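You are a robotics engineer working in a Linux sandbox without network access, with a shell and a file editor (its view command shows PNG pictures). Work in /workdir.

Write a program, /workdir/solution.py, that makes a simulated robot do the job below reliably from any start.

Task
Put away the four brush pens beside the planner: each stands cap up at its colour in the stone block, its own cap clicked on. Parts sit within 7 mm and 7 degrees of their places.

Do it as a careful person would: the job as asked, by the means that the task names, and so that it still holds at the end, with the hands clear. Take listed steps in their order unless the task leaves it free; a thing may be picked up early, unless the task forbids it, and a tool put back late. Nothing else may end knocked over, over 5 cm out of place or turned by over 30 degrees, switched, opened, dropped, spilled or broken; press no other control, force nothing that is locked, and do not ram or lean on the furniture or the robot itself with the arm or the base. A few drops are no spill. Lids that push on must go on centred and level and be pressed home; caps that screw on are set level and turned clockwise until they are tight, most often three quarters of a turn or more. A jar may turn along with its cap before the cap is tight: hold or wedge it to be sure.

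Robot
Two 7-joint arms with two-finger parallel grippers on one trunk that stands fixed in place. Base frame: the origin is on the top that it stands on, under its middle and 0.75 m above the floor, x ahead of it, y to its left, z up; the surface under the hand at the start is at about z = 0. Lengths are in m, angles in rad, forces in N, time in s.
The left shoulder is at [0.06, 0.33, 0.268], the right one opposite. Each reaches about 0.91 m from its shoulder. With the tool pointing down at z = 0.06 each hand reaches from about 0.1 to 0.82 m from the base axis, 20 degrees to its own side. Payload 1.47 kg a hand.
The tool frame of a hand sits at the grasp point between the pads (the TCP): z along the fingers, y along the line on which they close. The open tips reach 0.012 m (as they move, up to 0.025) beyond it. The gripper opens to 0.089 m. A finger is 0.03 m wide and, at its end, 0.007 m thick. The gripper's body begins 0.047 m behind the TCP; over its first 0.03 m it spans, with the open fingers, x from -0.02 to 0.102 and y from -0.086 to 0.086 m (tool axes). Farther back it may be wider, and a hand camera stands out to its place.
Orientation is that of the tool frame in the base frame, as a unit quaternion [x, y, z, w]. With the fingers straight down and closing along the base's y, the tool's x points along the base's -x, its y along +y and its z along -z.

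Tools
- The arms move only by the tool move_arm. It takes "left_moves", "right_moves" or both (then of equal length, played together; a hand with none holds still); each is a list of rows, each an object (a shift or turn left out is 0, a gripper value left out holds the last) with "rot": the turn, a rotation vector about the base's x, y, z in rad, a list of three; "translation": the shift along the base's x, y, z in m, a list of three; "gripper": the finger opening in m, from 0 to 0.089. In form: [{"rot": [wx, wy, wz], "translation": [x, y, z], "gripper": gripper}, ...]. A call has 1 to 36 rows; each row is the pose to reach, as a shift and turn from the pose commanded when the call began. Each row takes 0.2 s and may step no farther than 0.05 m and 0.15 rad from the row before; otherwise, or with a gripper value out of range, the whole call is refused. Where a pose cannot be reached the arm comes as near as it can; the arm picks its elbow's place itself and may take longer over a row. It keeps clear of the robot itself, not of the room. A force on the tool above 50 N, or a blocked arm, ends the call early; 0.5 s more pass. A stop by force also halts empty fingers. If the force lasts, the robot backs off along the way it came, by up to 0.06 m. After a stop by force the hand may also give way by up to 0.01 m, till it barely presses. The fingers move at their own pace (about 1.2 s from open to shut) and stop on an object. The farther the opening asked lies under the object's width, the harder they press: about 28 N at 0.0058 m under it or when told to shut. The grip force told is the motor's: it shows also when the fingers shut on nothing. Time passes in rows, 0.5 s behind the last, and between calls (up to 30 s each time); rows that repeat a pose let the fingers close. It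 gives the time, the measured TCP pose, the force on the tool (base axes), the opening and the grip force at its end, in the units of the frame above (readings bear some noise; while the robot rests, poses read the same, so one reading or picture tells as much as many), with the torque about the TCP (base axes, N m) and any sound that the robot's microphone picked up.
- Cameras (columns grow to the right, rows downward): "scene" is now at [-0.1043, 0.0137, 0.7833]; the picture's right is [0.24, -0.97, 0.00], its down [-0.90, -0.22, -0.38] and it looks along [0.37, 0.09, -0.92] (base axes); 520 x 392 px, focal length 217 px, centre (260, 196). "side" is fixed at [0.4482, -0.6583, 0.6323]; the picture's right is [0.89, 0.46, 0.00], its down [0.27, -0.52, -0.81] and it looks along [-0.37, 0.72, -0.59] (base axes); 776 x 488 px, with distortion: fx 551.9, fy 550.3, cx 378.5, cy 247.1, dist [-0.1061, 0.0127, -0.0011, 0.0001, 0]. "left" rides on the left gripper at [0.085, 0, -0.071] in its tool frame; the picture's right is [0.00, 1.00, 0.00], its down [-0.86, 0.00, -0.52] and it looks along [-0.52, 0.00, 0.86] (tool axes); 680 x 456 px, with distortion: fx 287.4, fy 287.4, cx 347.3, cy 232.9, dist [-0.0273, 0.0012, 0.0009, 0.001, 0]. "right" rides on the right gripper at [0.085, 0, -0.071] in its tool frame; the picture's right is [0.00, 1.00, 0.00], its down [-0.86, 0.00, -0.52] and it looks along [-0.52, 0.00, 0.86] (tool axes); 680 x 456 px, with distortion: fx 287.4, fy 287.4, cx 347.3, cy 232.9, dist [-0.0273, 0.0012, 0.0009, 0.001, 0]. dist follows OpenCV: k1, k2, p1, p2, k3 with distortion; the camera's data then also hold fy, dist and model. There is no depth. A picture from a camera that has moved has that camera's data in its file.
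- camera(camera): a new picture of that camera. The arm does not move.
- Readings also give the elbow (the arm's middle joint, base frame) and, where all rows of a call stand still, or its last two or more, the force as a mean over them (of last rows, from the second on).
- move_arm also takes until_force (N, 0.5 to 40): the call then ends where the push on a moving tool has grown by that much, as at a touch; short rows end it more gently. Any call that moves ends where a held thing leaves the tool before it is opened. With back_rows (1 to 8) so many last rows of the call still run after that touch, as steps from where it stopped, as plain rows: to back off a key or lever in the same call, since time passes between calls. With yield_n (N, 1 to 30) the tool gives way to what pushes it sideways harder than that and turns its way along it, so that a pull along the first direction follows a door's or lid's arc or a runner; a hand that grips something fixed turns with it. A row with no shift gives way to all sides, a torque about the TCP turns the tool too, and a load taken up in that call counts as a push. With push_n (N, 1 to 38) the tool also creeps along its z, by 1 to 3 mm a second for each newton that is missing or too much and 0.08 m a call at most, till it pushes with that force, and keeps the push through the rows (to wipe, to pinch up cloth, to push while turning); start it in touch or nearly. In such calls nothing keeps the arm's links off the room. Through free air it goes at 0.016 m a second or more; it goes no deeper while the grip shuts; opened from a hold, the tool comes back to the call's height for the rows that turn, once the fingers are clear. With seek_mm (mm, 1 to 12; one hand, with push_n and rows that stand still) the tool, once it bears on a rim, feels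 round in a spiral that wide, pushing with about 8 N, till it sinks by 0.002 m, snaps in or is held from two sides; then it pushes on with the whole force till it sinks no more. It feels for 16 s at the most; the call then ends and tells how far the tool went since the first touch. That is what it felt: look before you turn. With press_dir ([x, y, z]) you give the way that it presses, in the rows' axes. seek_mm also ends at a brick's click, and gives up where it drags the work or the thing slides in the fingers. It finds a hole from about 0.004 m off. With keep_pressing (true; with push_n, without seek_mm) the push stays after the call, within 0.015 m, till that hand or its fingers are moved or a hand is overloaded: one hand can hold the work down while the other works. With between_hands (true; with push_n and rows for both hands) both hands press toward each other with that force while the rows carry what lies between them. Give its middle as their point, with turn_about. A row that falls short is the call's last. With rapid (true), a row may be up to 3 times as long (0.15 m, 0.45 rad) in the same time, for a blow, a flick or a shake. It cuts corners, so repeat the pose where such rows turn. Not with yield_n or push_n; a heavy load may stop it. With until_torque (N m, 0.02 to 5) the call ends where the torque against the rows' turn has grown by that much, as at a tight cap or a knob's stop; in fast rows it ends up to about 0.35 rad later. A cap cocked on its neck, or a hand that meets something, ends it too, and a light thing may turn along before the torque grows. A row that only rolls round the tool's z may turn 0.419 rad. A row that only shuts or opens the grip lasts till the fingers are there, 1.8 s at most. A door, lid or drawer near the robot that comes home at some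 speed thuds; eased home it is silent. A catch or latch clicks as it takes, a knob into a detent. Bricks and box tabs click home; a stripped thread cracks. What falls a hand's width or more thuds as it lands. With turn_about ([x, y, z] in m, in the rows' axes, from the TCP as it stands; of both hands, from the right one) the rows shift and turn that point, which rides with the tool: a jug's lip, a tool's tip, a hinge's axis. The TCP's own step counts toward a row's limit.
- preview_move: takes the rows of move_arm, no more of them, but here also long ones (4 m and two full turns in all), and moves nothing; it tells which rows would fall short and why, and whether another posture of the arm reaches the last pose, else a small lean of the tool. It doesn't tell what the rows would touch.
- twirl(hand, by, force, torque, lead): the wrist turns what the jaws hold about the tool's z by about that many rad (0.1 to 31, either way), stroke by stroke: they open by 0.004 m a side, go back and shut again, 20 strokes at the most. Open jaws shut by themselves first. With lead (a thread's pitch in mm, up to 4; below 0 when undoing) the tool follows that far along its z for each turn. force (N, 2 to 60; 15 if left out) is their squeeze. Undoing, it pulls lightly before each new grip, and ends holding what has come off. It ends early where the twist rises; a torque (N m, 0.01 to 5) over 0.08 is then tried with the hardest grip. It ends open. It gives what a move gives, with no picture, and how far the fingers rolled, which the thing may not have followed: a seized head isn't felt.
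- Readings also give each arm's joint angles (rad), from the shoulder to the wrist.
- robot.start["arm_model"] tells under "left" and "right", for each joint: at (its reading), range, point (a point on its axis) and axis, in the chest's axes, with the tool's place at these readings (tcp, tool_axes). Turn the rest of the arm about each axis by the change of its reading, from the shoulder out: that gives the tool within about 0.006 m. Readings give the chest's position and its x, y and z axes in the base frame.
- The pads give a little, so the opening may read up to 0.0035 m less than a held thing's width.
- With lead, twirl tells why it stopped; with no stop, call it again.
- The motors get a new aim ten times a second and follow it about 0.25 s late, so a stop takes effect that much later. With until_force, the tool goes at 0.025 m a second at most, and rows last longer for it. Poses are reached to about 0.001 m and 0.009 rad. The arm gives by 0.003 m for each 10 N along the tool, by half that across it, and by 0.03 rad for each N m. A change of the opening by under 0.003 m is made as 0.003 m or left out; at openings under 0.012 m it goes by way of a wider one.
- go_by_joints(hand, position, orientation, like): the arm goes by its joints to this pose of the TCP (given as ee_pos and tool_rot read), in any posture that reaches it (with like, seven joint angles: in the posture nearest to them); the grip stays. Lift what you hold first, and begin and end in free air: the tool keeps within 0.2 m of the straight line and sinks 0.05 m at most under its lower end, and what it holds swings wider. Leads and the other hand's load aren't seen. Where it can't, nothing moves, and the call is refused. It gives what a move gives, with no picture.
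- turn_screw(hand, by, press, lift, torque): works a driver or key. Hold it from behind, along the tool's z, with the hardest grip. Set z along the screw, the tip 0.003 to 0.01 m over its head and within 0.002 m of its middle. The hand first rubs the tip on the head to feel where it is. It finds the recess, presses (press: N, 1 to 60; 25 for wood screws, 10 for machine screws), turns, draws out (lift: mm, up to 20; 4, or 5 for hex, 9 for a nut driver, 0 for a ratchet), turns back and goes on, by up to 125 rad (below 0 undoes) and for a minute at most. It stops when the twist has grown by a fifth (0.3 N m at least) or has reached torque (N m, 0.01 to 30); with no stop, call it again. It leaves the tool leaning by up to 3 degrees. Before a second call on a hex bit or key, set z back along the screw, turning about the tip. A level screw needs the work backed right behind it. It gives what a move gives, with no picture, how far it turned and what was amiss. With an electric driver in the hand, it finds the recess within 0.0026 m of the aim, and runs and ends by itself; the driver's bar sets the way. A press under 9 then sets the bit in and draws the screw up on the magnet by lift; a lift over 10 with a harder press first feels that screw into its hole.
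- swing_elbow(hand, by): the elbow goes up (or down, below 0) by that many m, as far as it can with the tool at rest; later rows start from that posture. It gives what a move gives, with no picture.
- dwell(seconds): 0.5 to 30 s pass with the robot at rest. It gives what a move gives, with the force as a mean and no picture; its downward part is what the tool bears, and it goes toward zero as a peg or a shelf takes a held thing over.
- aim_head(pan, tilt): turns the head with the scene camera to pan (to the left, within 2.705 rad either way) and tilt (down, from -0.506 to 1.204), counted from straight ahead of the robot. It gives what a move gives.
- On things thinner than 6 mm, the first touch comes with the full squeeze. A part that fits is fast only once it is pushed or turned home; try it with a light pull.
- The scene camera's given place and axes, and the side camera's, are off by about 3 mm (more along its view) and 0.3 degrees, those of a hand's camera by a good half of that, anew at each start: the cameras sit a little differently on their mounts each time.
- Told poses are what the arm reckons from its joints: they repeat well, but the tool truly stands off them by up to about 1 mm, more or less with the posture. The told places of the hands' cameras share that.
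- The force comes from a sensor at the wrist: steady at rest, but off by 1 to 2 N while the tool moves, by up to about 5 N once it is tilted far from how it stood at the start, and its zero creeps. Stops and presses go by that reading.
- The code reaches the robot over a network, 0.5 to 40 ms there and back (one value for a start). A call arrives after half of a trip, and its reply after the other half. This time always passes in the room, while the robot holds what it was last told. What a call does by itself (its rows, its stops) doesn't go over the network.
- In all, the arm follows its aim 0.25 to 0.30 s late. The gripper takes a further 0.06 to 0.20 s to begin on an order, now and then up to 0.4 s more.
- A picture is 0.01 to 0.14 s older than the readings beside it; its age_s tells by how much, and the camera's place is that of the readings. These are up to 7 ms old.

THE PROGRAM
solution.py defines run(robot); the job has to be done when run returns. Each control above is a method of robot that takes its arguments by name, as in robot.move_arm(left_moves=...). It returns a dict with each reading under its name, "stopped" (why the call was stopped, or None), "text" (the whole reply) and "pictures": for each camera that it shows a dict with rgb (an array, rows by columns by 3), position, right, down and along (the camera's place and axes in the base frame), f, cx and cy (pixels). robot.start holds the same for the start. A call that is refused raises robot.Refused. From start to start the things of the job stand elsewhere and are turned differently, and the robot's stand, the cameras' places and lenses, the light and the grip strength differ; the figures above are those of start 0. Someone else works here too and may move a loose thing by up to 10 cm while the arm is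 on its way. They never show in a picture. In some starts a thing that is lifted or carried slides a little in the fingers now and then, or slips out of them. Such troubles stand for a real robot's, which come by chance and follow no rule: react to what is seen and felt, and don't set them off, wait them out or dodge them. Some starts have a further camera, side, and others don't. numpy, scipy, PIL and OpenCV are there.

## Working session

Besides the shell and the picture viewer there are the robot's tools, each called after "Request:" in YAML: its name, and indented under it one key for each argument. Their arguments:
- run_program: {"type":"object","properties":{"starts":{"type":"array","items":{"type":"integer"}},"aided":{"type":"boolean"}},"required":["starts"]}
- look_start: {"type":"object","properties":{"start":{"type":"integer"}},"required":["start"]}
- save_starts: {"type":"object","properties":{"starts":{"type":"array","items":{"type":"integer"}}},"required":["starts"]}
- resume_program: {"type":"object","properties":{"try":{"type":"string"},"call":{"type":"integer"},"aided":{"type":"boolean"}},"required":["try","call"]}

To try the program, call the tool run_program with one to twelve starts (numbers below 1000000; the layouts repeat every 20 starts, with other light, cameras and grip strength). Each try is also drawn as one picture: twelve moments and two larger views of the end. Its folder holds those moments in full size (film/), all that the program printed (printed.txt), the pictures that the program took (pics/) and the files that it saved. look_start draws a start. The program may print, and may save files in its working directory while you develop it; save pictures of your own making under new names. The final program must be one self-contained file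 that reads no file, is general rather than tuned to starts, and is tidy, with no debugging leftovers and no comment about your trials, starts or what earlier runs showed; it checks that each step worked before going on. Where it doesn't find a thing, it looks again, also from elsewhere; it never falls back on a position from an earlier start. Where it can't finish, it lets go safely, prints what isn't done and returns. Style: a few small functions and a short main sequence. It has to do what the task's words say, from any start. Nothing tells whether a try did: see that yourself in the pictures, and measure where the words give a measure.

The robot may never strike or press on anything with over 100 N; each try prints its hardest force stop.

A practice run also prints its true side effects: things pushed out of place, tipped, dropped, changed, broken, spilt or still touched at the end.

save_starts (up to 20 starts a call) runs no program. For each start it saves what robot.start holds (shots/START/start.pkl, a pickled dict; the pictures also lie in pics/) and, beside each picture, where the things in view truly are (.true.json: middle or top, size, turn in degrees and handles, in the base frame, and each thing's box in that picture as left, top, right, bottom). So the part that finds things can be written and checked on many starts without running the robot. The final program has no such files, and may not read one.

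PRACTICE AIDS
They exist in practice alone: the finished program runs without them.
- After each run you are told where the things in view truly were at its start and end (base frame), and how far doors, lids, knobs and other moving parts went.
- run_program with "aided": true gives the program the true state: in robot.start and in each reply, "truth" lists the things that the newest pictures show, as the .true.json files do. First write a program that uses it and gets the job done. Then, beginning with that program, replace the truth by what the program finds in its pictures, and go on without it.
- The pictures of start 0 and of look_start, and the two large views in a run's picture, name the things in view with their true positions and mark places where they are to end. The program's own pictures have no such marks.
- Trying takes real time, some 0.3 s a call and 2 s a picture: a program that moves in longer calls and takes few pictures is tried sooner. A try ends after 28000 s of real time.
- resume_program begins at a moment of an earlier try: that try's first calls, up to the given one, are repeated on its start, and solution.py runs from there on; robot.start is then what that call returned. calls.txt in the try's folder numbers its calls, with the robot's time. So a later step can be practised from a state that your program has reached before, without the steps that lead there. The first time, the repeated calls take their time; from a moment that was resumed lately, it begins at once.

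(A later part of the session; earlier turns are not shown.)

View /workdir/runs/002_start1/pics/000_side.png

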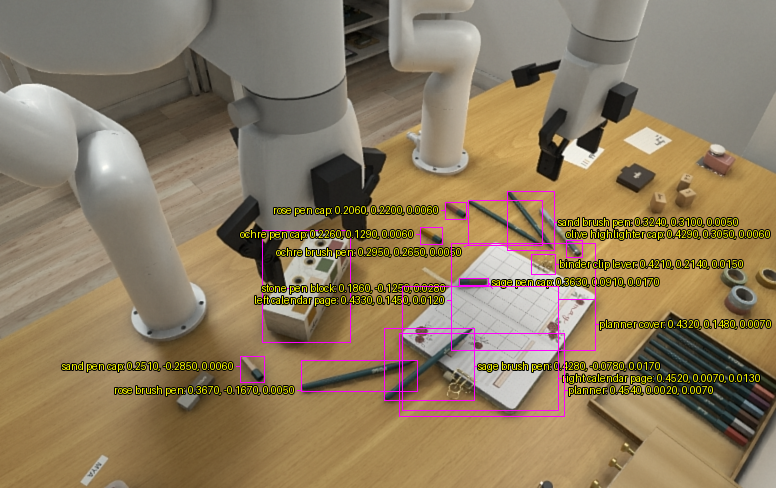

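```bash
cd /workdir; python3 -c "
import json,pickle,glob
for s in range(20):
    T={}
    for f in glob.glob(f'shots/{s}/pics/*.true.json'):
        for t in json.load(open(f))['things']: T[t['name']]=t
    st=pickle.load(open(f'shots/{s}/start.pkl','rb'))
    print('start',s,list(st['pictures']), st['left_ee_pos'], st['right_ee_pos'], st['chest position'], st['head pan, tilt'])
    for n,t in T.items():
        if 'brush' in n or 'pen cap' in n or 'block' in n or 'highlighter' in n and t['centre'][2]<0.05: print('   ',n.ljust(22),t['centre'],t.get('size'),t.get('yaw'),t.get('tilt'))
"
```

```text
start 0 ['scene', 'right', 'left', 'side'] [0.4674, 0.2698, 0.2793] [0.4392, -0.1459, 0.2908] [-0.0, 0.0001, 0.268] [0.241, 1.182]
    stone pen block        [0.143, -0.087, 0.028] [0.19, 0.072, 0.056] 110.0 0
    ochre brush pen        [0.237, 0.324, 0.005] [0.01, 0.01, 0.179] -93.0 90
    sand brush pen         [0.274, 0.36, 0.005] [0.01, 0.01, 0.179] -114.0 90
    sage brush pen         [0.414, -0.009, 0.017] [0.01, 0.01, 0.179] 6.0 82
    rose brush pen         [0.291, -0.13, 0.005] [0.01, 0.01, 0.179] 149.0 90
    ochre pen cap          [0.156, 0.195, 0.006] [0.014, 0.012, 0.048] -90.0 91
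    sand pen cap           [0.201, -0.235, 0.006] [0.014, 0.012, 0.048] -90.0 91
    sage pen cap           [0.336, 0.155, 0.017] [0.014, 0.012, 0.048] 143.0 90
    rose pen cap           [0.165, 0.27, 0.006] [0.014, 0.012, 0.048] -95.0 91
start 1 ['scene', 'right', 'left', 'side'] [0.4354, 0.1582, 0.2879] [0.3973, -0.2374, 0.3421] [-0.0, -0.0, 0.268] [-0.075, 1.117]
    stone pen block        [0.186, -0.125, 0.028] [0.19, 0.072, 0.056] 120.0 0
    ochre brush pen        [0.295, 0.265, 0.005] [0.01, 0.01, 0.179] -88.0 90
    sand brush pen         [0.324, 0.31, 0.005] [0.01, 0.01, 0.179] -114.0 90
    sage brush pen         [0.428, -0.078, 0.017] [0.01, 0.01, 0.179] 2.0 82
    rose brush pen         [0.367, -0.167, 0.005] [0.01, 0.01, 0.179] 154.0 90
    ochre pen cap          [0.226, 0.129, 0.006] [0.014, 0.012, 0.048] -85.0 91
    sand pen cap           [0.251, -0.285, 0.006] [0.014, 0.012, 0.048] -90.0 91
    sage pen cap           [0.363, 0.091, 0.017] [0.014, 0.012, 0.048] 139.0 90
    rose pen cap           [0.206, 0.22, 0.006] [0.014, 0.012, 0.048] -90.0 91
    olive highlighter cap  [0.429, 0.305, 0.006] [0.014, 0.011, 0.036] 67.0 90
start 2 ['scene', 'right', 'left', 'side'] [0.3692, 0.1301, 0.3587] [0.4274, -0.178, 0.2749] [0.0, -0.0, 0.2682] [0.035, 1.105]
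    stone pen block        [0.184, -0.097, 0.028] [0.19, 0.072, 0.056] 109.0 0
    ochre brush pen        [0.292, 0.277, 0.005] [0.01, 0.01, 0.179] -90.0 90
    sand brush pen         [0.324, 0.31, 0.005] [0.01, 0.01, 0.179] -114.0 90
    sage brush pen         [0.461, -0.072, 0.017] [0.01, 0.01, 0.179] 19.0 82
    rose brush pen         [0.367, -0.167, 0.005] [0.01, 0.01, 0.179] 154.0 90
    ochre pen cap          [0.219, 0.143, 0.006] [0.014, 0.012, 0.048] -86.0 91
    sand pen cap           [0.251, -0.285, 0.006] [0.014, 0.012, 0.048] -90.0 91
    sage pen cap           [0.348, 0.071, 0.017] [0.014, 0.012, 0.048] 156.0 90
    rose pen cap           [0.206, 0.22, 0.006] [0.014, 0.012, 0.048] -90.0 91
start 3 ['scene', 'right', 'left', 'side'] [0.4612, 0.0363, 0.2388] [0.4263, -0.2741, 0.2947] [0.0001, -0.0, 0.2679] [0.019, 1.112]
    stone pen block        [0.195, -0.137, 0.028] [0.19, 0.072, 0.056] 116.0 0
    ochre brush pen        [0.287, 0.224, 0.005] [0.01, 0.01, 0.179] -93.0 90
    sand brush pen         [0.266, 0.301, 0.005] [0.01, 0.01, 0.179] -108.0 90
    sage brush pen         [0.448, -0.121, 0.017] [0.01, 0.01, 0.179] 9.0 82
    rose brush pen         [0.349, -0.228, 0.005] [0.01, 0.01, 0.179] 149.0 90
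    ochre pen cap          [0.206, 0.095, 0.006] [0.014, 0.012, 0.048] -90.0 91
    sand pen cap           [0.257, -0.299, 0.006] [0.014, 0.012, 0.048] -84.0 91
    sage pen cap           [0.362, 0.039, 0.017] [0.014, 0.012, 0.048] 146.0 90
    rose pen cap           [0.222, 0.171, 0.006] [0.014, 0.012, 0.048] -95.0 91
start 4 ['scene', 'right', 'left', 'side'] [0.5048, -0.0052, 0.2757] [0.3865, -0.466, 0.3206] [-0.0001, -0.0, 0.268] [-0.166, 1.093]
    stone pen block        [0.196, -0.228, 0.028] [0.19, 0.072, 0.056] -76.0 0
    ochre brush pen        [0.287, 0.174, 0.005] [0.01, 0.01, 0.179] -93.0 90
    sand brush pen         [0.324, 0.21, 0.005] [0.01, 0.01, 0.179] -114.0 90
    sage brush pen         [0.432, -0.184, 0.017] [0.01, 0.01, 0.179] 7.0 82
    rose brush pen         [0.367, -0.267, 0.005] [0.01, 0.01, 0.179] 154.0 90
    ochre pen cap          [0.206, 0.045, 0.006] [0.014, 0.012, 0.048] -90.0 91
    sand pen cap           [0.251, -0.385, 0.006] [0.014, 0.012, 0.048] -90.0 91
    sage pen cap           [0.352, -0.021, 0.017] [0.014, 0.012, 0.048] 144.0 90
    rose pen cap           [0.206, 0.12, 0.006] [0.014, 0.012, 0.048] -90.0 91
start 5 ['scene', 'right', 'left', 'side'] [0.4305, 0.1702, 0.2757] [0.3617, -0.1511, 0.3433] [0.0, -0.0002, 0.2679] [-0.024, 1.098]
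    stone pen block        [0.206, -0.094, 0.028] [0.19, 0.072, 0.056] -80.0 0
    ochre brush pen        [0.287, 0.274, 0.005] [0.01, 0.01, 0.179] -93.0 90
    sand brush pen         [0.324, 0.31, 0.005] [0.01, 0.01, 0.179] -114.0 90
    sage brush pen         [0.424, -0.068, 0.017] [0.01, 0.01, 0.179] 14.0 82
    rose brush pen         [0.357, -0.177, 0.005] [0.01, 0.01, 0.179] 151.0 90
    ochre pen cap          [0.206, 0.145, 0.006] [0.014, 0.012, 0.048] -90.0 91
    sand pen cap           [0.251, -0.285, 0.006] [0.014, 0.012, 0.048] -90.0 91
    sage pen cap           [0.324, 0.083, 0.017] [0.014, 0.012, 0.048] 152.0 90
    rose pen cap           [0.216, 0.218, 0.006] [0.014, 0.012, 0.048] -93.0 91
    olive highlighter cap  [0.429, 0.305, 0.006] [0.014, 0.011, 0.036] 67.0 90
start 6 ['scene', 'right', 'left', 'side'] [0.3857, 0.07, 0.2852] [0.386, -0.2548, 0.2869] [0.0001, 0.0, 0.268] [-0.037, 1.096]
    stone pen block        [0.226, -0.133, 0.028] [0.19, 0.072, 0.056] -97.0 0
    ochre brush pen        [0.287, 0.274, 0.005] [0.01, 0.01, 0.179] -93.0 90
    sand brush pen         [0.324, 0.31, 0.005] [0.01, 0.01, 0.179] -114.0 90
    sage brush pen         [0.436, -0.061, 0.017] [0.01, 0.01, 0.179] 11.0 82
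    rose brush pen         [0.339, -0.193, 0.005] [0.01, 0.01, 0.179] 150.0 90
    ochre pen cap          [0.206, 0.145, 0.006] [0.014, 0.012, 0.048] -90.0 91
    sand pen cap           [0.251, -0.285, 0.006] [0.014, 0.012, 0.048] -90.0 91
    sage pen cap           [0.345, 0.095, 0.017] [0.014, 0.012, 0.048] 148.0 90
    rose pen cap           [0.202, 0.204, 0.006] [0.014, 0.012, 0.048] -94.0 91
start 7 ['scene', 'right', 'left', 'side'] [0.4619, 0.0262, 0.3646] [0.3692, -0.2795, 0.3521] [0.0, -0.0, 0.268] [-0.047, 1.11]
    stone pen block        [0.188, -0.151, 0.028] [0.19, 0.072, 0.056] -106.0 0
    ochre brush pen        [0.287, 0.224, 0.005] [0.01, 0.01, 0.179] -93.0 90
    sand brush pen         [0.305, 0.265, 0.005] [0.01, 0.01, 0.179] -111.0 90
    sage brush pen         [0.446, -0.119, 0.017] [0.01, 0.01, 0.179] 5.0 82
    rose brush pen         [0.348, -0.229, 0.005] [0.01, 0.01, 0.179] 153.0 90
    ochre pen cap          [0.206, 0.095, 0.006] [0.014, 0.012, 0.048] -90.0 91
    sand pen cap           [0.26, -0.333, 0.006] [0.014, 0.012, 0.048] -87.0 91
    sage pen cap           [0.372, 0.046, 0.017] [0.014, 0.012, 0.048] 142.0 90
    rose pen cap           [0.192, 0.16, 0.006] [0.014, 0.012, 0.048] -91.0 91
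start 8 ['scene', 'right', 'left', 'side'] [0.3712, 0.1245, 0.3154] [0.3832, -0.2585, 0.3406] [-0.0001, 0.0001, 0.2681] [-0.15, 1.201]
    stone pen block        [0.203, -0.109, 0.028] [0.19, 0.072, 0.056] -71.0 0
    ochre brush pen        [0.287, 0.274, 0.005] [0.01, 0.01, 0.179] -93.0 90
    sand brush pen         [0.324, 0.31, 0.005] [0.01, 0.01, 0.179] -114.0 90
    sage brush pen         [0.473, -0.065, 0.017] [0.01, 0.01, 0.179] 21.0 82
    rose brush pen         [0.366, -0.187, 0.005] [0.01, 0.01, 0.179] 157.0 90
    ochre pen cap          [0.206, 0.145, 0.006] [0.014, 0.012, 0.048] -90.0 91
    sand pen cap           [0.251, -0.285, 0.006] [0.014, 0.012, 0.048] -90.0 91
    sage pen cap           [0.356, 0.074, 0.017] [0.014, 0.012, 0.048] 158.0 90
    rose pen cap           [0.186, 0.192, 0.006] [0.014, 0.012, 0.048] -87.0 91
start 9 ['scene', 'right', 'left', 'side'] [0.3956, 0.2392, 0.2861] [0.389, -0.0453, 0.3259] [0.0001, -0.0001, 0.2679] [0.155, 1.072]
    stone pen block        [0.189, -0.027, 0.028] [0.19, 0.072, 0.056] -96.0 0
    ochre brush pen        [0.284, 0.373, 0.005] [0.01, 0.01, 0.179] -94.0 90
    sand brush pen         [0.324, 0.41, 0.005] [0.01, 0.01, 0.179] -114.0 90
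    sage brush pen         [0.445, 0.026, 0.017] [0.01, 0.01, 0.179] 18.0 82
    rose brush pen         [0.35, -0.1, 0.005] [0.01, 0.01, 0.179] 152.0 90
    ochre pen cap          [0.2, 0.245, 0.006] [0.014, 0.012, 0.048] -91.0 91
    sand pen cap           [0.251, -0.185, 0.006] [0.014, 0.012, 0.048] -90.0 91
    sage pen cap           [0.334, 0.17, 0.017] [0.014, 0.012, 0.048] 156.0 90
    rose pen cap           [0.2, 0.292, 0.006] [0.014, 0.012, 0.048] -92.0 91
start 10 ['scene', 'right', 'left', 'side'] [0.3892, 0.2509, 0.2991] [0.4863, -0.084, 0.3591] [-0.0001, -0.0, 0.2679] [0.311, 1.15]
    stone pen block        [0.184, -0.021, 0.028] [0.19, 0.072, 0.056] -73.0 0
    ochre brush pen        [0.287, 0.324, 0.005] [0.01, 0.01, 0.179] -93.0 90
    sand brush pen         [0.324, 0.36, 0.005] [0.01, 0.01, 0.179] -114.0 90
    sage brush pen         [0.431, -0.016, 0.017] [0.01, 0.01, 0.179] 16.0 82
    rose brush pen         [0.368, -0.132, 0.005] [0.01, 0.01, 0.179] 156.0 90
    ochre pen cap          [0.206, 0.195, 0.006] [0.014, 0.012, 0.048] -90.0 91
    sand pen cap           [0.251, -0.235, 0.006] [0.014, 0.012, 0.048] -90.0 91
    sage pen cap           [0.327, 0.132, 0.017] [0.014, 0.012, 0.048] 153.0 90
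    rose pen cap           [0.191, 0.248, 0.006] [0.014, 0.012, 0.048] -88.0 91
start 11 ['scene', 'right', 'left', 'side'] [0.3784, 0.1009, 0.3016] [0.4147, -0.2053, 0.3145] [0.0, -0.0001, 0.2681] [0.155, 1.126]
    stone pen block        [0.189, -0.101, 0.028] [0.19, 0.072, 0.056] -95.0 0
    ochre brush pen        [0.287, 0.274, 0.005] [0.01, 0.01, 0.179] -93.0 90
    sand brush pen         [0.324, 0.31, 0.005] [0.01, 0.01, 0.179] -114.0 90
    sage brush pen         [0.442, -0.06, 0.017] [0.01, 0.01, 0.179] 12.0 82
    rose brush pen         [0.356, -0.179, 0.005] [0.01, 0.01, 0.179] 151.0 90
    ochre pen cap          [0.206, 0.145, 0.006] [0.014, 0.012, 0.048] -90.0 91
    sand pen cap           [0.251, -0.285, 0.006] [0.014, 0.012, 0.048] -90.0 91
    sage pen cap           [0.348, 0.095, 0.017] [0.014, 0.012, 0.048] 149.0 90
    rose pen cap           [0.213, 0.215, 0.006] [0.014, 0.012, 0.048] -93.0 91
start 12 ['scene', 'right', 'left', 'side'] [0.4289, 0.3111, 0.2625] [0.4478, -0.1171, 0.2808] [-0.0001, 0.0, 0.2679] [0.297, 1.117]
    stone pen block        [0.211, -0.019, 0.028] [0.19, 0.072, 0.056] -99.0 0
    ochre brush pen        [0.272, 0.323, 0.005] [0.01, 0.01, 0.179] -90.0 90
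    sand brush pen         [0.324, 0.36, 0.005] [0.01, 0.01, 0.179] -114.0 90
    sage brush pen         [0.431, -0.018, 0.017] [0.01, 0.01, 0.179] 14.0 82
    rose brush pen         [0.367, -0.117, 0.005] [0.01, 0.01, 0.179] 154.0 90
    ochre pen cap          [0.198, 0.189, 0.006] [0.014, 0.012, 0.048] -87.0 91
    sand pen cap           [0.251, -0.235, 0.006] [0.014, 0.012, 0.048] -90.0 91
    sage pen cap           [0.332, 0.134, 0.017] [0.014, 0.012, 0.048] 151.0 90
    rose pen cap           [0.206, 0.27, 0.006] [0.014, 0.012, 0.048] -90.0 91
    olive highlighter cap  [0.429, 0.355, 0.006] [0.014, 0.011, 0.036] 67.0 90
    olive highlighter      [0.378, 0.378, 0.006] [0.011, 0.011, 0.124] 67.0 90
start 13 ['scene', 'right', 'left', 'side'] [0.3731, 0.118, 0.2982] [0.4304, -0.1698, 0.2779] [-0.0, -0.0001, 0.2679] [0.113, 1.15]
    stone pen block        [0.162, -0.072, 0.028] [0.19, 0.072, 0.056] -74.0 0
    ochre brush pen        [0.237, 0.274, 0.005] [0.01, 0.01, 0.179] -93.0 90
    sand brush pen         [0.274, 0.31, 0.005] [0.01, 0.01, 0.179] -114.0 90
    sage brush pen         [0.378, -0.072, 0.017] [0.01, 0.01, 0.179] 16.0 82
    rose brush pen         [0.317, -0.167, 0.005] [0.01, 0.01, 0.179] 154.0 90
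    ochre pen cap          [0.156, 0.145, 0.006] [0.014, 0.012, 0.048] -90.0 91
    sand pen cap           [0.201, -0.285, 0.006] [0.014, 0.012, 0.048] -90.0 91
    sage pen cap           [0.272, 0.075, 0.017] [0.014, 0.012, 0.048] 154.0 90
    rose pen cap           [0.156, 0.22, 0.006] [0.014, 0.012, 0.048] -90.0 91
start 14 ['scene', 'right', 'left', 'side'] [0.404, 0.2262, 0.2636] [0.4143, -0.2047, 0.2923] [-0.0, -0.0001, 0.268] [0.037, 1.056]
    stone pen block        [0.232, -0.107, 0.028] [0.19, 0.072, 0.056] -84.0 0
    ochre brush pen        [0.29, 0.326, 0.005] [0.01, 0.01, 0.179] -89.0 90
    sand brush pen         [0.324, 0.36, 0.005] [0.01, 0.01, 0.179] -114.0 90
    sage brush pen         [0.426, -0.035, 0.017] [0.01, 0.01, 0.179] 13.0 82
    rose brush pen         [0.367, -0.117, 0.005] [0.01, 0.01, 0.179] 154.0 90
    ochre pen cap          [0.219, 0.191, 0.006] [0.014, 0.012, 0.048] -86.0 91
    sand pen cap           [0.251, -0.235, 0.006] [0.014, 0.012, 0.048] -90.0 91
    sage pen cap           [0.329, 0.118, 0.017] [0.014, 0.012, 0.048] 150.0 90
    rose pen cap           [0.206, 0.27, 0.006] [0.014, 0.012, 0.048] -90.0 91
    olive highlighter cap  [0.429, 0.355, 0.006] [0.014, 0.011, 0.036] 67.0 90
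    olive highlighter      [0.378, 0.378, 0.006] [0.011, 0.011, 0.124] 67.0 90
start 15 ['scene', 'right', 'left', 'side'] [0.3772, 0.1059, 0.368] [0.3378, -0.1978, 0.35] [-0.0, -0.0001, 0.2679] [0.079, 1.072]
    stone pen block        [0.192, -0.102, 0.028] [0.19, 0.072, 0.056] 96.0 0
    ochre brush pen        [0.287, 0.274, 0.005] [0.01, 0.01, 0.179] -93.0 90
    sand brush pen         [0.288, 0.347, 0.005] [0.01, 0.01, 0.179] -110.0 90
    sage brush pen         [0.479, -0.04, 0.017] [0.01, 0.01, 0.179] 32.0 82
    rose brush pen         [0.361, -0.183, 0.005] [0.01, 0.01, 0.179] 153.0 90
    ochre pen cap          [0.206, 0.145, 0.006] [0.014, 0.012, 0.048] -90.0 91
    sand pen cap           [0.256, -0.252, 0.006] [0.014, 0.012, 0.048] -86.0 91
    sage pen cap           [0.337, 0.073, 0.017] [0.014, 0.012, 0.048] 169.0 90
    rose pen cap           [0.203, 0.205, 0.006] [0.014, 0.012, 0.048] -90.0 91
start 16 ['scene', 'right', 'left', 'side'] [0.3829, 0.0821, 0.2902] [0.382, -0.2624, 0.3083] [0.0001, 0.0001, 0.268] [0.101, 1.136]
    stone pen block        [0.193, -0.187, 0.028] [0.19, 0.072, 0.056] 174.0 0
    ochre brush pen        [0.287, 0.274, 0.005] [0.01, 0.01, 0.179] -93.0 90
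    sand brush pen         [0.324, 0.31, 0.005] [0.01, 0.01, 0.179] -114.0 90
    sage brush pen         [0.451, -0.079, 0.017] [0.01, 0.01, 0.179] 14.0 82
    rose brush pen         [0.367, -0.167, 0.005] [0.01, 0.01, 0.179] 154.0 90
    ochre pen cap          [0.206, 0.145, 0.006] [0.014, 0.012, 0.048] -90.0 91
    sand pen cap           [0.251, -0.285, 0.006] [0.014, 0.012, 0.048] -90.0 91
    sage pen cap           [0.351, 0.072, 0.017] [0.014, 0.012, 0.048] 151.0 90
    rose pen cap           [0.206, 0.22, 0.006] [0.014, 0.012, 0.048] -90.0 91
start 17 ['scene', 'right', 'left', 'side'] [0.3739, 0.1171, 0.3483] [0.3873, -0.2531, 0.3104] [0.0001, -0.0001, 0.2679] [0.056, 1.114]
    stone pen block        [0.206, -0.114, 0.028] [0.19, 0.072, 0.056] -109.0 0
    ochre brush pen        [0.287, 0.274, 0.005] [0.01, 0.01, 0.179] -93.0 90
    sand brush pen         [0.324, 0.31, 0.005] [0.01, 0.01, 0.179] -114.0 90
    sage brush pen         [0.418, -0.054, 0.017] [0.01, 0.01, 0.179] 13.0 82
    rose brush pen         [0.344, -0.18, 0.005] [0.01, 0.01, 0.179] 152.0 90
    ochre pen cap          [0.206, 0.145, 0.006] [0.014, 0.012, 0.048] -90.0 91
    sand pen cap           [0.251, -0.285, 0.006] [0.014, 0.012, 0.048] -90.0 91
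    sage pen cap           [0.32, 0.099, 0.017] [0.014, 0.012, 0.048] 151.0 90
    rose pen cap           [0.198, 0.213, 0.006] [0.014, 0.012, 0.048] -92.0 91
start 18 ['scene', 'right', 'left', 'side'] [0.3666, 0.1371, 0.3611] [0.4217, -0.1882, 0.2598] [0.0002, -0.0, 0.2679] [0.082, 1.084]
    stone pen block        [0.235, -0.116, 0.028] [0.19, 0.072, 0.056] -97.0 0
    ochre brush pen        [0.287, 0.274, 0.005] [0.01, 0.01, 0.179] -93.0 90
    sand brush pen         [0.324, 0.31, 0.005] [0.01, 0.01, 0.179] -114.0 90
    sage brush pen         [0.441, -0.072, 0.017] [0.01, 0.01, 0.179] 17.0 82
    rose brush pen         [0.367, -0.167, 0.005] [0.01, 0.01, 0.179] 154.0 90
    ochre pen cap          [0.206, 0.145, 0.006] [0.014, 0.012, 0.048] -90.0 91
    sand pen cap           [0.251, -0.285, 0.006] [0.014, 0.012, 0.048] -90.0 91
    sage pen cap           [0.334, 0.074, 0.017] [0.014, 0.012, 0.048] 154.0 90
    rose pen cap           [0.206, 0.22, 0.006] [0.014, 0.012, 0.048] -90.0 91
start 19 ['scene', 'right', 'left', 'side'] [0.3788, 0.0996, 0.3259] [0.3956, -0.2407, 0.2988] [-0.0001, -0.0, 0.2678] [-0.002, 1.112]
    stone pen block        [0.132, -0.139, 0.028] [0.19, 0.072, 0.056] -105.0 0
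    ochre brush pen        [0.237, 0.274, 0.005] [0.01, 0.01, 0.179] -93.0 90
    sand brush pen         [0.274, 0.31, 0.005] [0.01, 0.01, 0.179] -114.0 90
    sage brush pen         [0.389, -0.074, 0.017] [0.01, 0.01, 0.179] 16.0 82
    rose brush pen         [0.289, -0.187, 0.005] [0.01, 0.01, 0.179] 150.0 90
    ochre pen cap          [0.156, 0.145, 0.006] [0.014, 0.012, 0.048] -90.0 91
    sand pen cap           [0.201, -0.285, 0.006] [0.014, 0.012, 0.048] -90.0 91
    sage pen cap           [0.284, 0.074, 0.017] [0.014, 0.012, 0.048] 153.0 90
    rose pen cap           [0.152, 0.209, 0.006] [0.014, 0.012, 0.048] -94.0 91
```

```bash
cd /workdir; mkdir -p v; python3 -c "
import cv2,numpy as np
ims=[]
for s in range(20):
    im=cv2.imread(f'shots/{s}/pics/000_scene.png'); cv2.putText(im,str(s),(5,380),0,1,(0,0,255),2); ims.append(im)
for k in range(0,20,12):
    a=ims[k:k+12]
    while len(a)%3: a.append(np.zeros_like(a[0]))
    cv2.imwrite(f'v/scenes{k}.png',np.vstack([np.hstack(a[i:i+3]) for i in range(0,len(a),3)]))
"
```

```text
(no output)
```

View /workdir/v/scenes0.png

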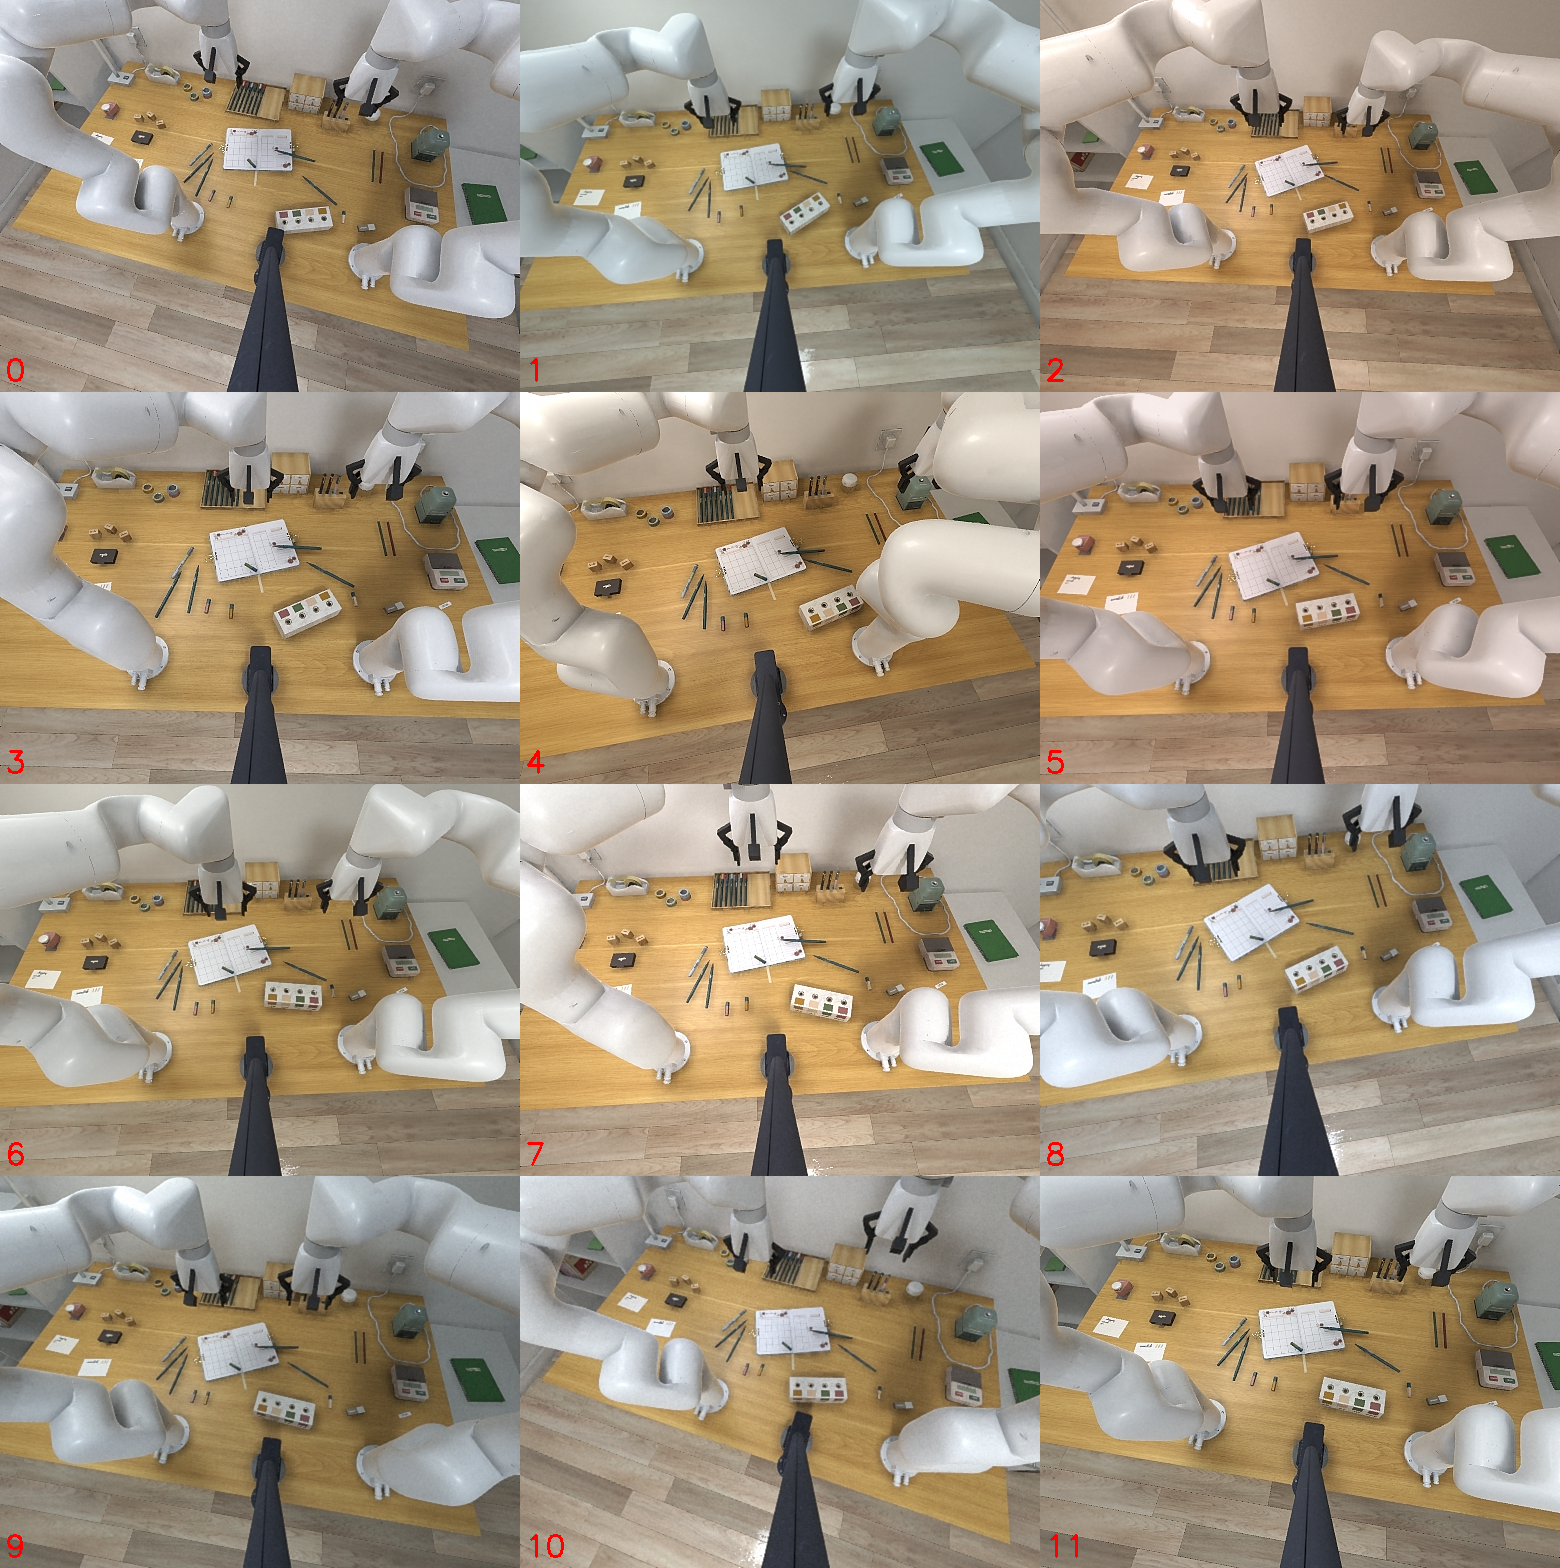

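```bash
cd /workdir; python3 -c "
import cv2,numpy as np
im=cv2.imread('shots/0/pics/000_side.png')[170:440,320:660]
cv2.imwrite('v/a.png',cv2.resize(im,None,fx=4,fy=4,interpolation=cv2.INTER_CUBIC))
"
```

```text
(no output)
```

View /workdir/v/a.png

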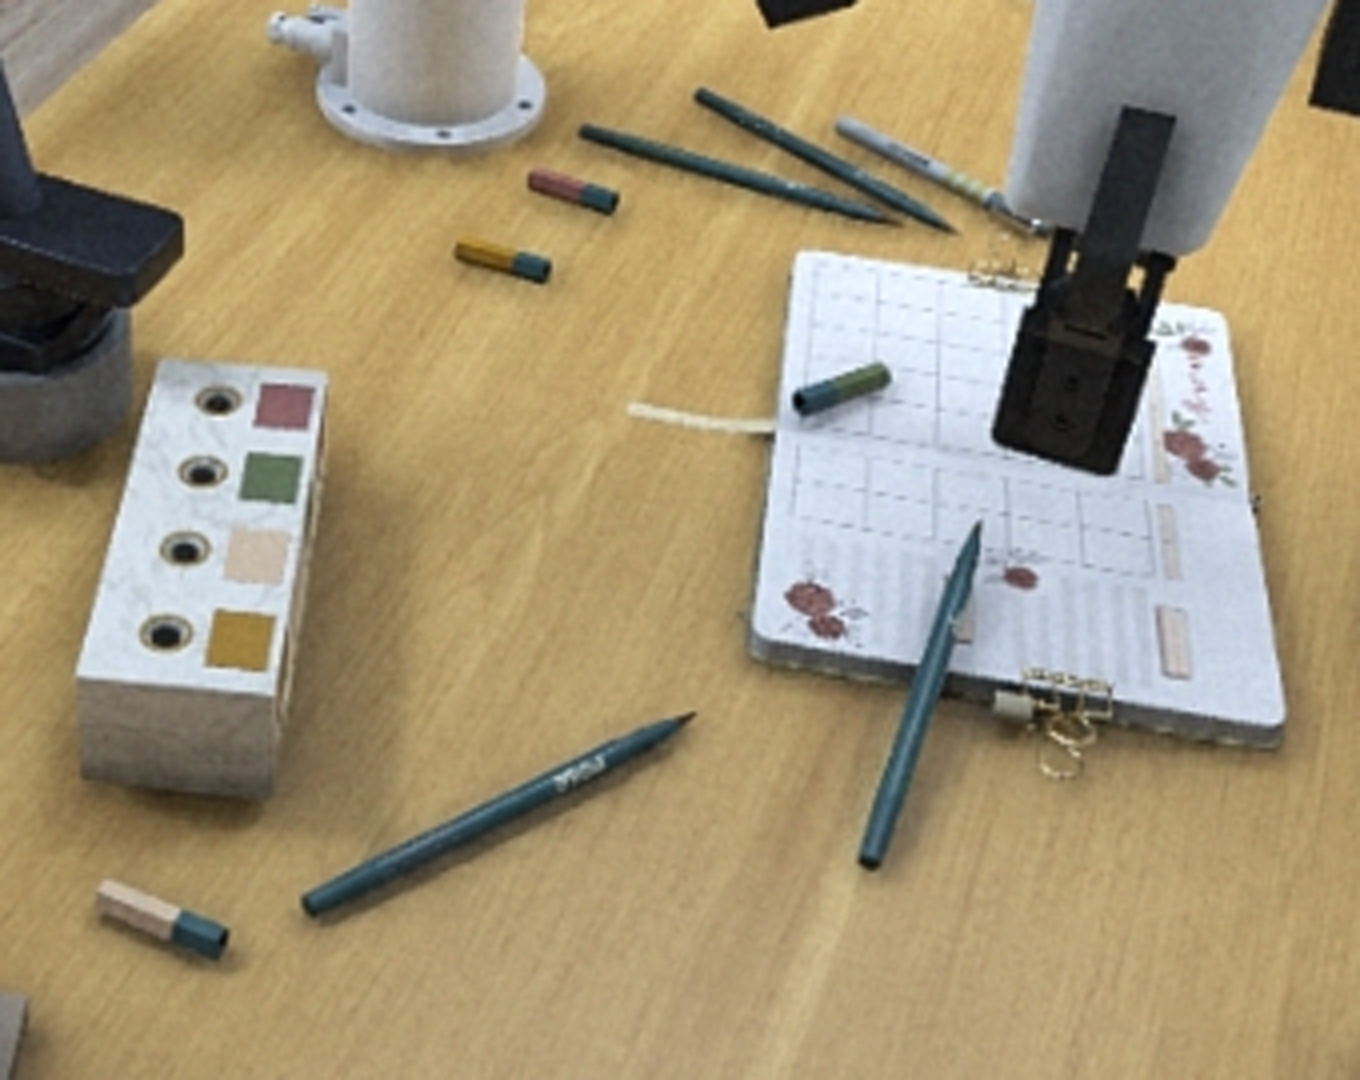

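```bash
cd /workdir; cat > base0.py <<'EOF'
import numpy as np, cv2, pickle, time
from scipy.spatial.transform import Rotation as Rot

class Arm:
    def __init__(s, robot, name):
        s.r, s.n = robot, name
        s.update(robot.start)
        s.cp, s.cR = s.p.copy(), s.R.copy()
    def update(s, o):
        s.o = o
        s.p = np.array(o[s.n+'_ee_pos']); s.R = Rot.from_quat(o[s.n+'_tool_rot']).as_matrix()
        s.q = np.array(o[s.n+'_joint angles']); s.w = o[s.n+'_width']; s.f=np.array(o[s.n+'_wrist_force'])
    def move(s, p=None, R=None, grip=None, step=0.045, astep=0.14, hold=0, rv=None, **kw):
        p = s.cp if p is None else np.array(p, float); R = s.cR if R is None else R
        d = p - s.cp
        if rv is None: rv = Rot.from_matrix(R @ s.cR.T).as_rotvec()
        n = max(1, int(np.ceil(max(np.linalg.norm(d)/step, np.linalg.norm(rv)/astep))))
        done = 0
        while done < n:
            m = min(n-done, 32)
            rows = [dict(translation=list(d*(i+1)/n), rot=list(rv*(i+1)/n)) for i in range(m)]
            if done+m == n: rows += [dict(rows[-1]) for _ in range(hold)]
            if grip is not None:
                for r in rows: r['gripper'] = grip
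            o = s.r.move_arm(**{s.n+'_moves': rows}, **kw)
            s.update(o)
            s.cp = s.cp + d*m/n; s.cR = Rot.from_rotvec(rv*m/n).as_matrix() @ s.cR
            done += m
            if o['stopped']:
                print('STOP', o['stopped']); s.cp, s.cR = s.p.copy(), s.R.copy(); break
        return o
    def joints(s, p, R, like=None):
        kw = {} if like is None else dict(like=[float(x) for x in like])
        o = s.r.go_by_joints(hand=s.n, position=[float(x) for x in p], orientation=[float(x) for x in Rot.from_matrix(R).as_quat()], **kw)
        s.update(o); s.cp, s.cR = np.array(p,float), R.copy()
        return o
    def pic(s):
        o = s.r.camera(camera=s.n)
        return o['pictures'][s.n]

def down(yaw, lean=0.0):
    """tool down, tool x at azimuth yaw; lean>0 tips the fingers toward +x of the tool"""
    x = np.array([np.cos(yaw), np.sin(yaw), 0]); z = np.array([0,0,-1.]); y = np.cross(z, x)
    return np.column_stack([x,y,z]) @ Rot.from_rotvec([0, lean, 0]).as_matrix()
CAM = np.array([0.085,0,-0.071]); LOOK=np.array([-0.52,0,0.854])
def view_pose(target, R, dist):
    return np.array(target) - R@(CAM+LOOK*dist)
def truth(o):
    t=o['truth']
    if isinstance(t,dict): t=t['things']
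    return {x['name']:x for x in t}
EOF
cat > exp.py <<'EOF'
def run(robot):
    print(robot.start.keys()); print(str(robot.start['truth'])[:600])
    print([m for m in dir(robot) if not m.startswith('_')])
    L=Arm(robot,'left'); Rr=Arm(robot,'right')
    t=time.time()
    o=L.move([0.25,0.30,0.16],down(np.pi)); print(o['text'], list(o['pictures']), time.time()-t); 
    pics={}
    pics['a']=L.pic(); print(time.time()-t)
    o=L.move([0.30,0.33,0.06],down(np.pi)); print(L.p,L.q)
    pics['b']=L.pic()
    o=L.move([0.22,0.24,0.06],down(np.pi)); print(L.p,L.q)
    pics['c']=L.pic()
    o=L.move([0.3,0.3,0.25],down(np.pi)); print(L.p,L.q)
    o=Rr.move([0.17,-0.09,0.14],down(np.pi)); print(Rr.p,Rr.q)
    pics['d']=Rr.pic()
    o=Rr.move([0.30,-0.09,0.14],down(np.pi)); print(Rr.p,Rr.q)
    o=Rr.move([0.32,-0.09,0.05],down(np.pi)); print(Rr.p,Rr.q)
    pics['e']=Rr.pic()
    o=Rr.move([0.41,0.04,0.07],down(np.pi),grip=0.01,hold=4); print(Rr.p,Rr.q)
    pics['f']=Rr.pic()
    print(o['text'])
    pickle.dump(pics,open('pics.pkl','wb'))
EOF
cat base0.py exp.py > solution.py
```

```text
(no output)
```

Request:
run_program:
  starts: [0]
  aided: true

```text
start 0: the program ran to its end; ended at 14 s after 14 calls; force stops 0; side effects: none; picture: runs/003_start0/film.png
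truly, at the start (base frame, m): stone pen block middle [0.143, -0.087, 0.028], turned 110.0 degrees; ochre brush pen middle [0.237, 0.324, 0.005], turned -93.0 degrees; sand brush pen middle [0.274, 0.36, 0.005], turned -114.0 degrees; sage brush pen middle [0.414, -0.009, 0.017], turned 6.0 degrees; rose brush pen middle [0.291, -0.13, 0.005], turned 149.0 degrees; ochre pen cap middle [0.156, 0.195, 0.006], turned -90.0 degrees; sand pen cap middle [0.201, -0.235, 0.006], turned -90.0 degrees; sage pen cap middle [0.336, 0.155, 0.017], turned 143.0 degrees; rose pen cap middle [0.165, 0.27, 0.006], turned -95.0 degrees; sepia fineliner cap middle [0.619, -0.137, 0.122], turned 0.0 degrees; blush highlighter cap middle [0.619, -0.163, 0.122], turned 0.0 degrees; black fineliner cap middle [0.619, -0.111, 0.122], turned 0.0 degrees; binder clip lever middle [0.384, 0.282, 0.015], turned to 32.4 degrees (shut 0.0, open 67.0); left calendar page middle [0.401, 0.214, 0.012], its own corners [[0.288, 0.259, 0.014], [0.315, 0.124, 0.009], [0.516, 0.168, 0.009], [0.485, 0.302, 0.014]], 100% lying open; planner cover middle [0.401, 0.217, 0.007], turned to 177.9 degrees (shut 0.0, open 180.0); wire binder clip middle [0.382, 0.293, 0.002], turned 100.0 degrees
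truly, at the end (base frame, m): stone pen block middle [0.143, -0.087, 0.028], turned 110.0 degrees; ochre brush pen middle [0.237, 0.324, 0.005], turned -93.0 degrees; sand brush pen middle [0.274, 0.36, 0.005], turned -114.0 degrees; sage brush pen middle [0.414, -0.009, 0.017], turned 6.0 degrees; rose brush pen middle [0.291, -0.13, 0.005], turned 149.0 degrees; ochre pen cap middle [0.156, 0.195, 0.006], turned -90.0 degrees; sand pen cap middle [0.201, -0.235, 0.006], turned -90.0 degrees; sage pen cap middle [0.336, 0.155, 0.017], turned 143.0 degrees; rose pen cap middle [0.165, 0.27, 0.006], turned -95.0 degrees; right calendar page middle [0.431, 0.078, 0.013], its own corners [[0.315, 0.124, 0.009], [0.347, -0.01, 0.014], [0.544, 0.033, 0.014], [0.516, 0.168, 0.009]], 100% lying open; review page middle [0.431, 0.078, 0.012], its own corners [[0.315, 0.124, 0.009], [0.347, -0.01, 0.014], [0.544, 0.033, 0.014], [0.516, 0.168, 0.009]], 100% lying open; elastic strap middle [0.435, 0.03, 0.001], its own corners [[0.338, 0.005, 0.004], [0.336, 0.012, 0.004], [0.543, 0.049, 0.001], [0.542, 0.057, 0.001]], 100% lying open; planner middle [0.433, 0.074, 0.007], turned -78.0 degrees; binder clip lever middle [0.465, 0.01, 0.015], turned to 31.4 degrees (shut 0.0, open 68.0); wire binder clip middle [0.467, -0.001, 0.002], turned -78.0 degrees; bookmark ribbon middle [0.281, 0.124, 0.002], its own corners [[0.314, 0.125, 0.006], [0.313, 0.134, 0.006], [0.248, 0.123, 0.0], [0.25, 0.114, 0.0]], 100% lying open
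truly, parts that move: binder clip lever turns from 0 (shut) to 67 (open) degrees: 32.4 at the start, 32.4 to 32.4 on the way, 32.4 at the end; planner cover turns from 0 (shut) to 180 (open) degrees: 177.9 at the start, 177.9 to 177.9 on the way, 177.9 at the end; binder clip lever turns from 0 (shut) to 68 (open) degrees: 31.4 at the start, 31.4 to 31.4 on the way, 31.4 at the end; binder clip lever turns from 0 (shut) to 67 (open) degrees: 32.4 at the start, 32.4 to 32.4 on the way, 32.4 at the end; binder clip lever turns from 0 (shut) to 68 (open) degrees: 31.4 at the start, 31.4 to 31.4 on the way, 31.4 at the end
, 0.179], 'yaw': -114.0, 'tilt': 90, 'foot_top_z': [0.0, 0.01]}, {'name': 'sage brush pen', 'centre': [0.414, -0.009, 0.017], 'size': [0.01, 0.01, 0.179], 'yaw': 6.0, 'tilt': 82, 'foot_top_z': [-0.002, 0.037]}, {'name': 'rose brush
['Refused', 'start']
time: 1.8
left_ee_pos: [0.2497, 0.2997, 0.1593]
left_tool_rot: [0.0, 1.0, -0.001, 0.003]
left_wrist_force: [0.0, 0.2, 0.1]
left_moment: [-0.03, 0.0, 0.0]
left_width: 0.0887
left_grip_force: 0.1
left_joint angles: [0.798, -1.257, -0.602, 2.969, -0.579, 1.396, -2.443]
left_elbow: [-0.104, 0.5408, 0.4001]
right_ee_pos: [0.4392, -0.1459, 0.2907]
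right_tool_rot: [0.0, 1.0, 0.0, 0.0]
right_wrist_force: [0.0, 0.1, -0.1]
right_moment: [-0.01, 0.0, 0.0]
right_width: 0.0887
right_grip_force: 0.1
right_joint angles: [1.454, -0.323, -0.88, 2.059, -0.255, 1.302, -2.471]
right_elbow: [0.093, -0.395, 0.5571]
left joints allow a turn about the tool's z of: [1.222, -5.934]
chest position: [-0.0, 0.0001, 0.268]
chest axes: [[1.0, 0.0001, 0.0], [-0.0001, 1.0, 0.0], [0.0, 0.0, 1.0]]
head pan, tilt: [0.241, 1.182] [] 2.0753424167633057
3.6277568340301514
[0.3002 0.3303 0.0598] [ 0.867 -0.791 -1.105  2.965 -0.962  0.883 -2.484]
[0.2197 0.2399 0.059 ] [ 1.087 -1.087 -0.967  3.164 -0.979  1.073 -2.03 ]
[0.3    0.2997 0.2496] [ 1.175 -1.197 -0.679  2.602 -0.623  1.627 -2.299]
[ 0.1694 -0.0902  0.1397] [ 1.477 -0.663 -0.353  2.855 -0.269  0.937 -1.785]
[ 0.299  -0.0893  0.14  ] [ 1.436 -0.389 -0.649  2.623 -0.307  0.857 -2.112]
[ 0.3195 -0.0893  0.0503] [ 1.529 -0.024 -0.785  2.663 -0.035  0.497 -2.368]
[0.4099 0.0399 0.0701] [ 1.419  0.433 -0.635  2.063  0.372  0.756 -2.59 ]
time: 13.9
left_ee_pos: [0.2999, 0.2997, 0.2497]
left_tool_rot: [0.0, 1.0, -0.001, 0.0]
left_wrist_force: [-0.1, 0.1, -0.2]
left_mean force: [-0.12, 0.09, -0.08]
left_moment: [-0.01, -0.01, 0.0]
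left_width: 0.0887
left_grip_force: 0.0
left_joint angles: [1.175, -1.196, -0.677, 2.601, -0.623, 1.627, -2.297]
left_elbow: [-0.0089, 0.5801, 0.414]
right_ee_pos: [0.4099, 0.0399, 0.0701]
right_tool_rot: [0.0, 1.0, 0.0, 0.001]
right_wrist_force: [0.2, 0.4, -0.1]
right_mean force: [0.3, 0.51, -0.2]
right_moment: [-0.07, 0.03, 0.0]
right_width: 0.01
right_grip_force: 0.2
right_joint angles: [1.419, 0.433, -0.635, 2.063, 0.372, 0.756, -2.59]
right_elbow: [0.1152, -0.175, 0.516]
right joints allow a turn about the tool's z of: [5.934, -0.524]
chest position: [-0.0, 0.0001, 0.268]
chest axes: [[1.0, 0.0, 0.0], [0.0, 1.0, 0.0], [0.0, 0.0, 1.0]]
head pan, tilt: [0.241, 1.182]
```

```bash
cd /workdir; ls runs/003_start0 runs/003_start0/*/; cat runs/003_start0/calls.txt; python3 -c "
import cv2,numpy as np,pickle
P=pickle.load(open('runs/003_start0/pics.pkl','rb'))
a=[P[k]['rgb'][...,::-1] for k in 'abcdef']
cv2.imwrite('v/a.png',np.vstack([np.hstack(a[i:i+2]) for i in (0,2,4)]))
"
```

```text
runs/003_start0:
calls.txt
film
film.png
pics
pics.pkl
printed.txt
solution.py

runs/003_start0/film/:
00_0s.png
01_0s.png
02_6s.png
03_6s.png
04_6s.png
05_6s.png
06_11s.png
07_11s.png
08_11s.png
09_11s.png
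10_14s.png
11_14s.png

runs/003_start0/pics/:
000_left.json
000_left.png
000_right.json
000_right.png
000_scene.json
000_scene.png
000_side.json
000_side.png
002_left.json
002_left.png
004_left.json
004_left.png
006_left.json
006_left.png
010_right.json
010_right.png
014_right.json
014_right.png
016_right.json
016_right.png
1 1.8 s move_arm
2 1.8 s camera
3 3.0 s move_arm
4 3.0 s camera
5 4.2 s move_arm
6 4.2 s camera
7 5.8 s move_arm
8 7.9 s move_arm
9 7.9 s camera
10 9.8 s move_arm
11 10.9 s move_arm
12 10.9 s camera
13 13.9 s move_arm
14 13.9 s camera
```

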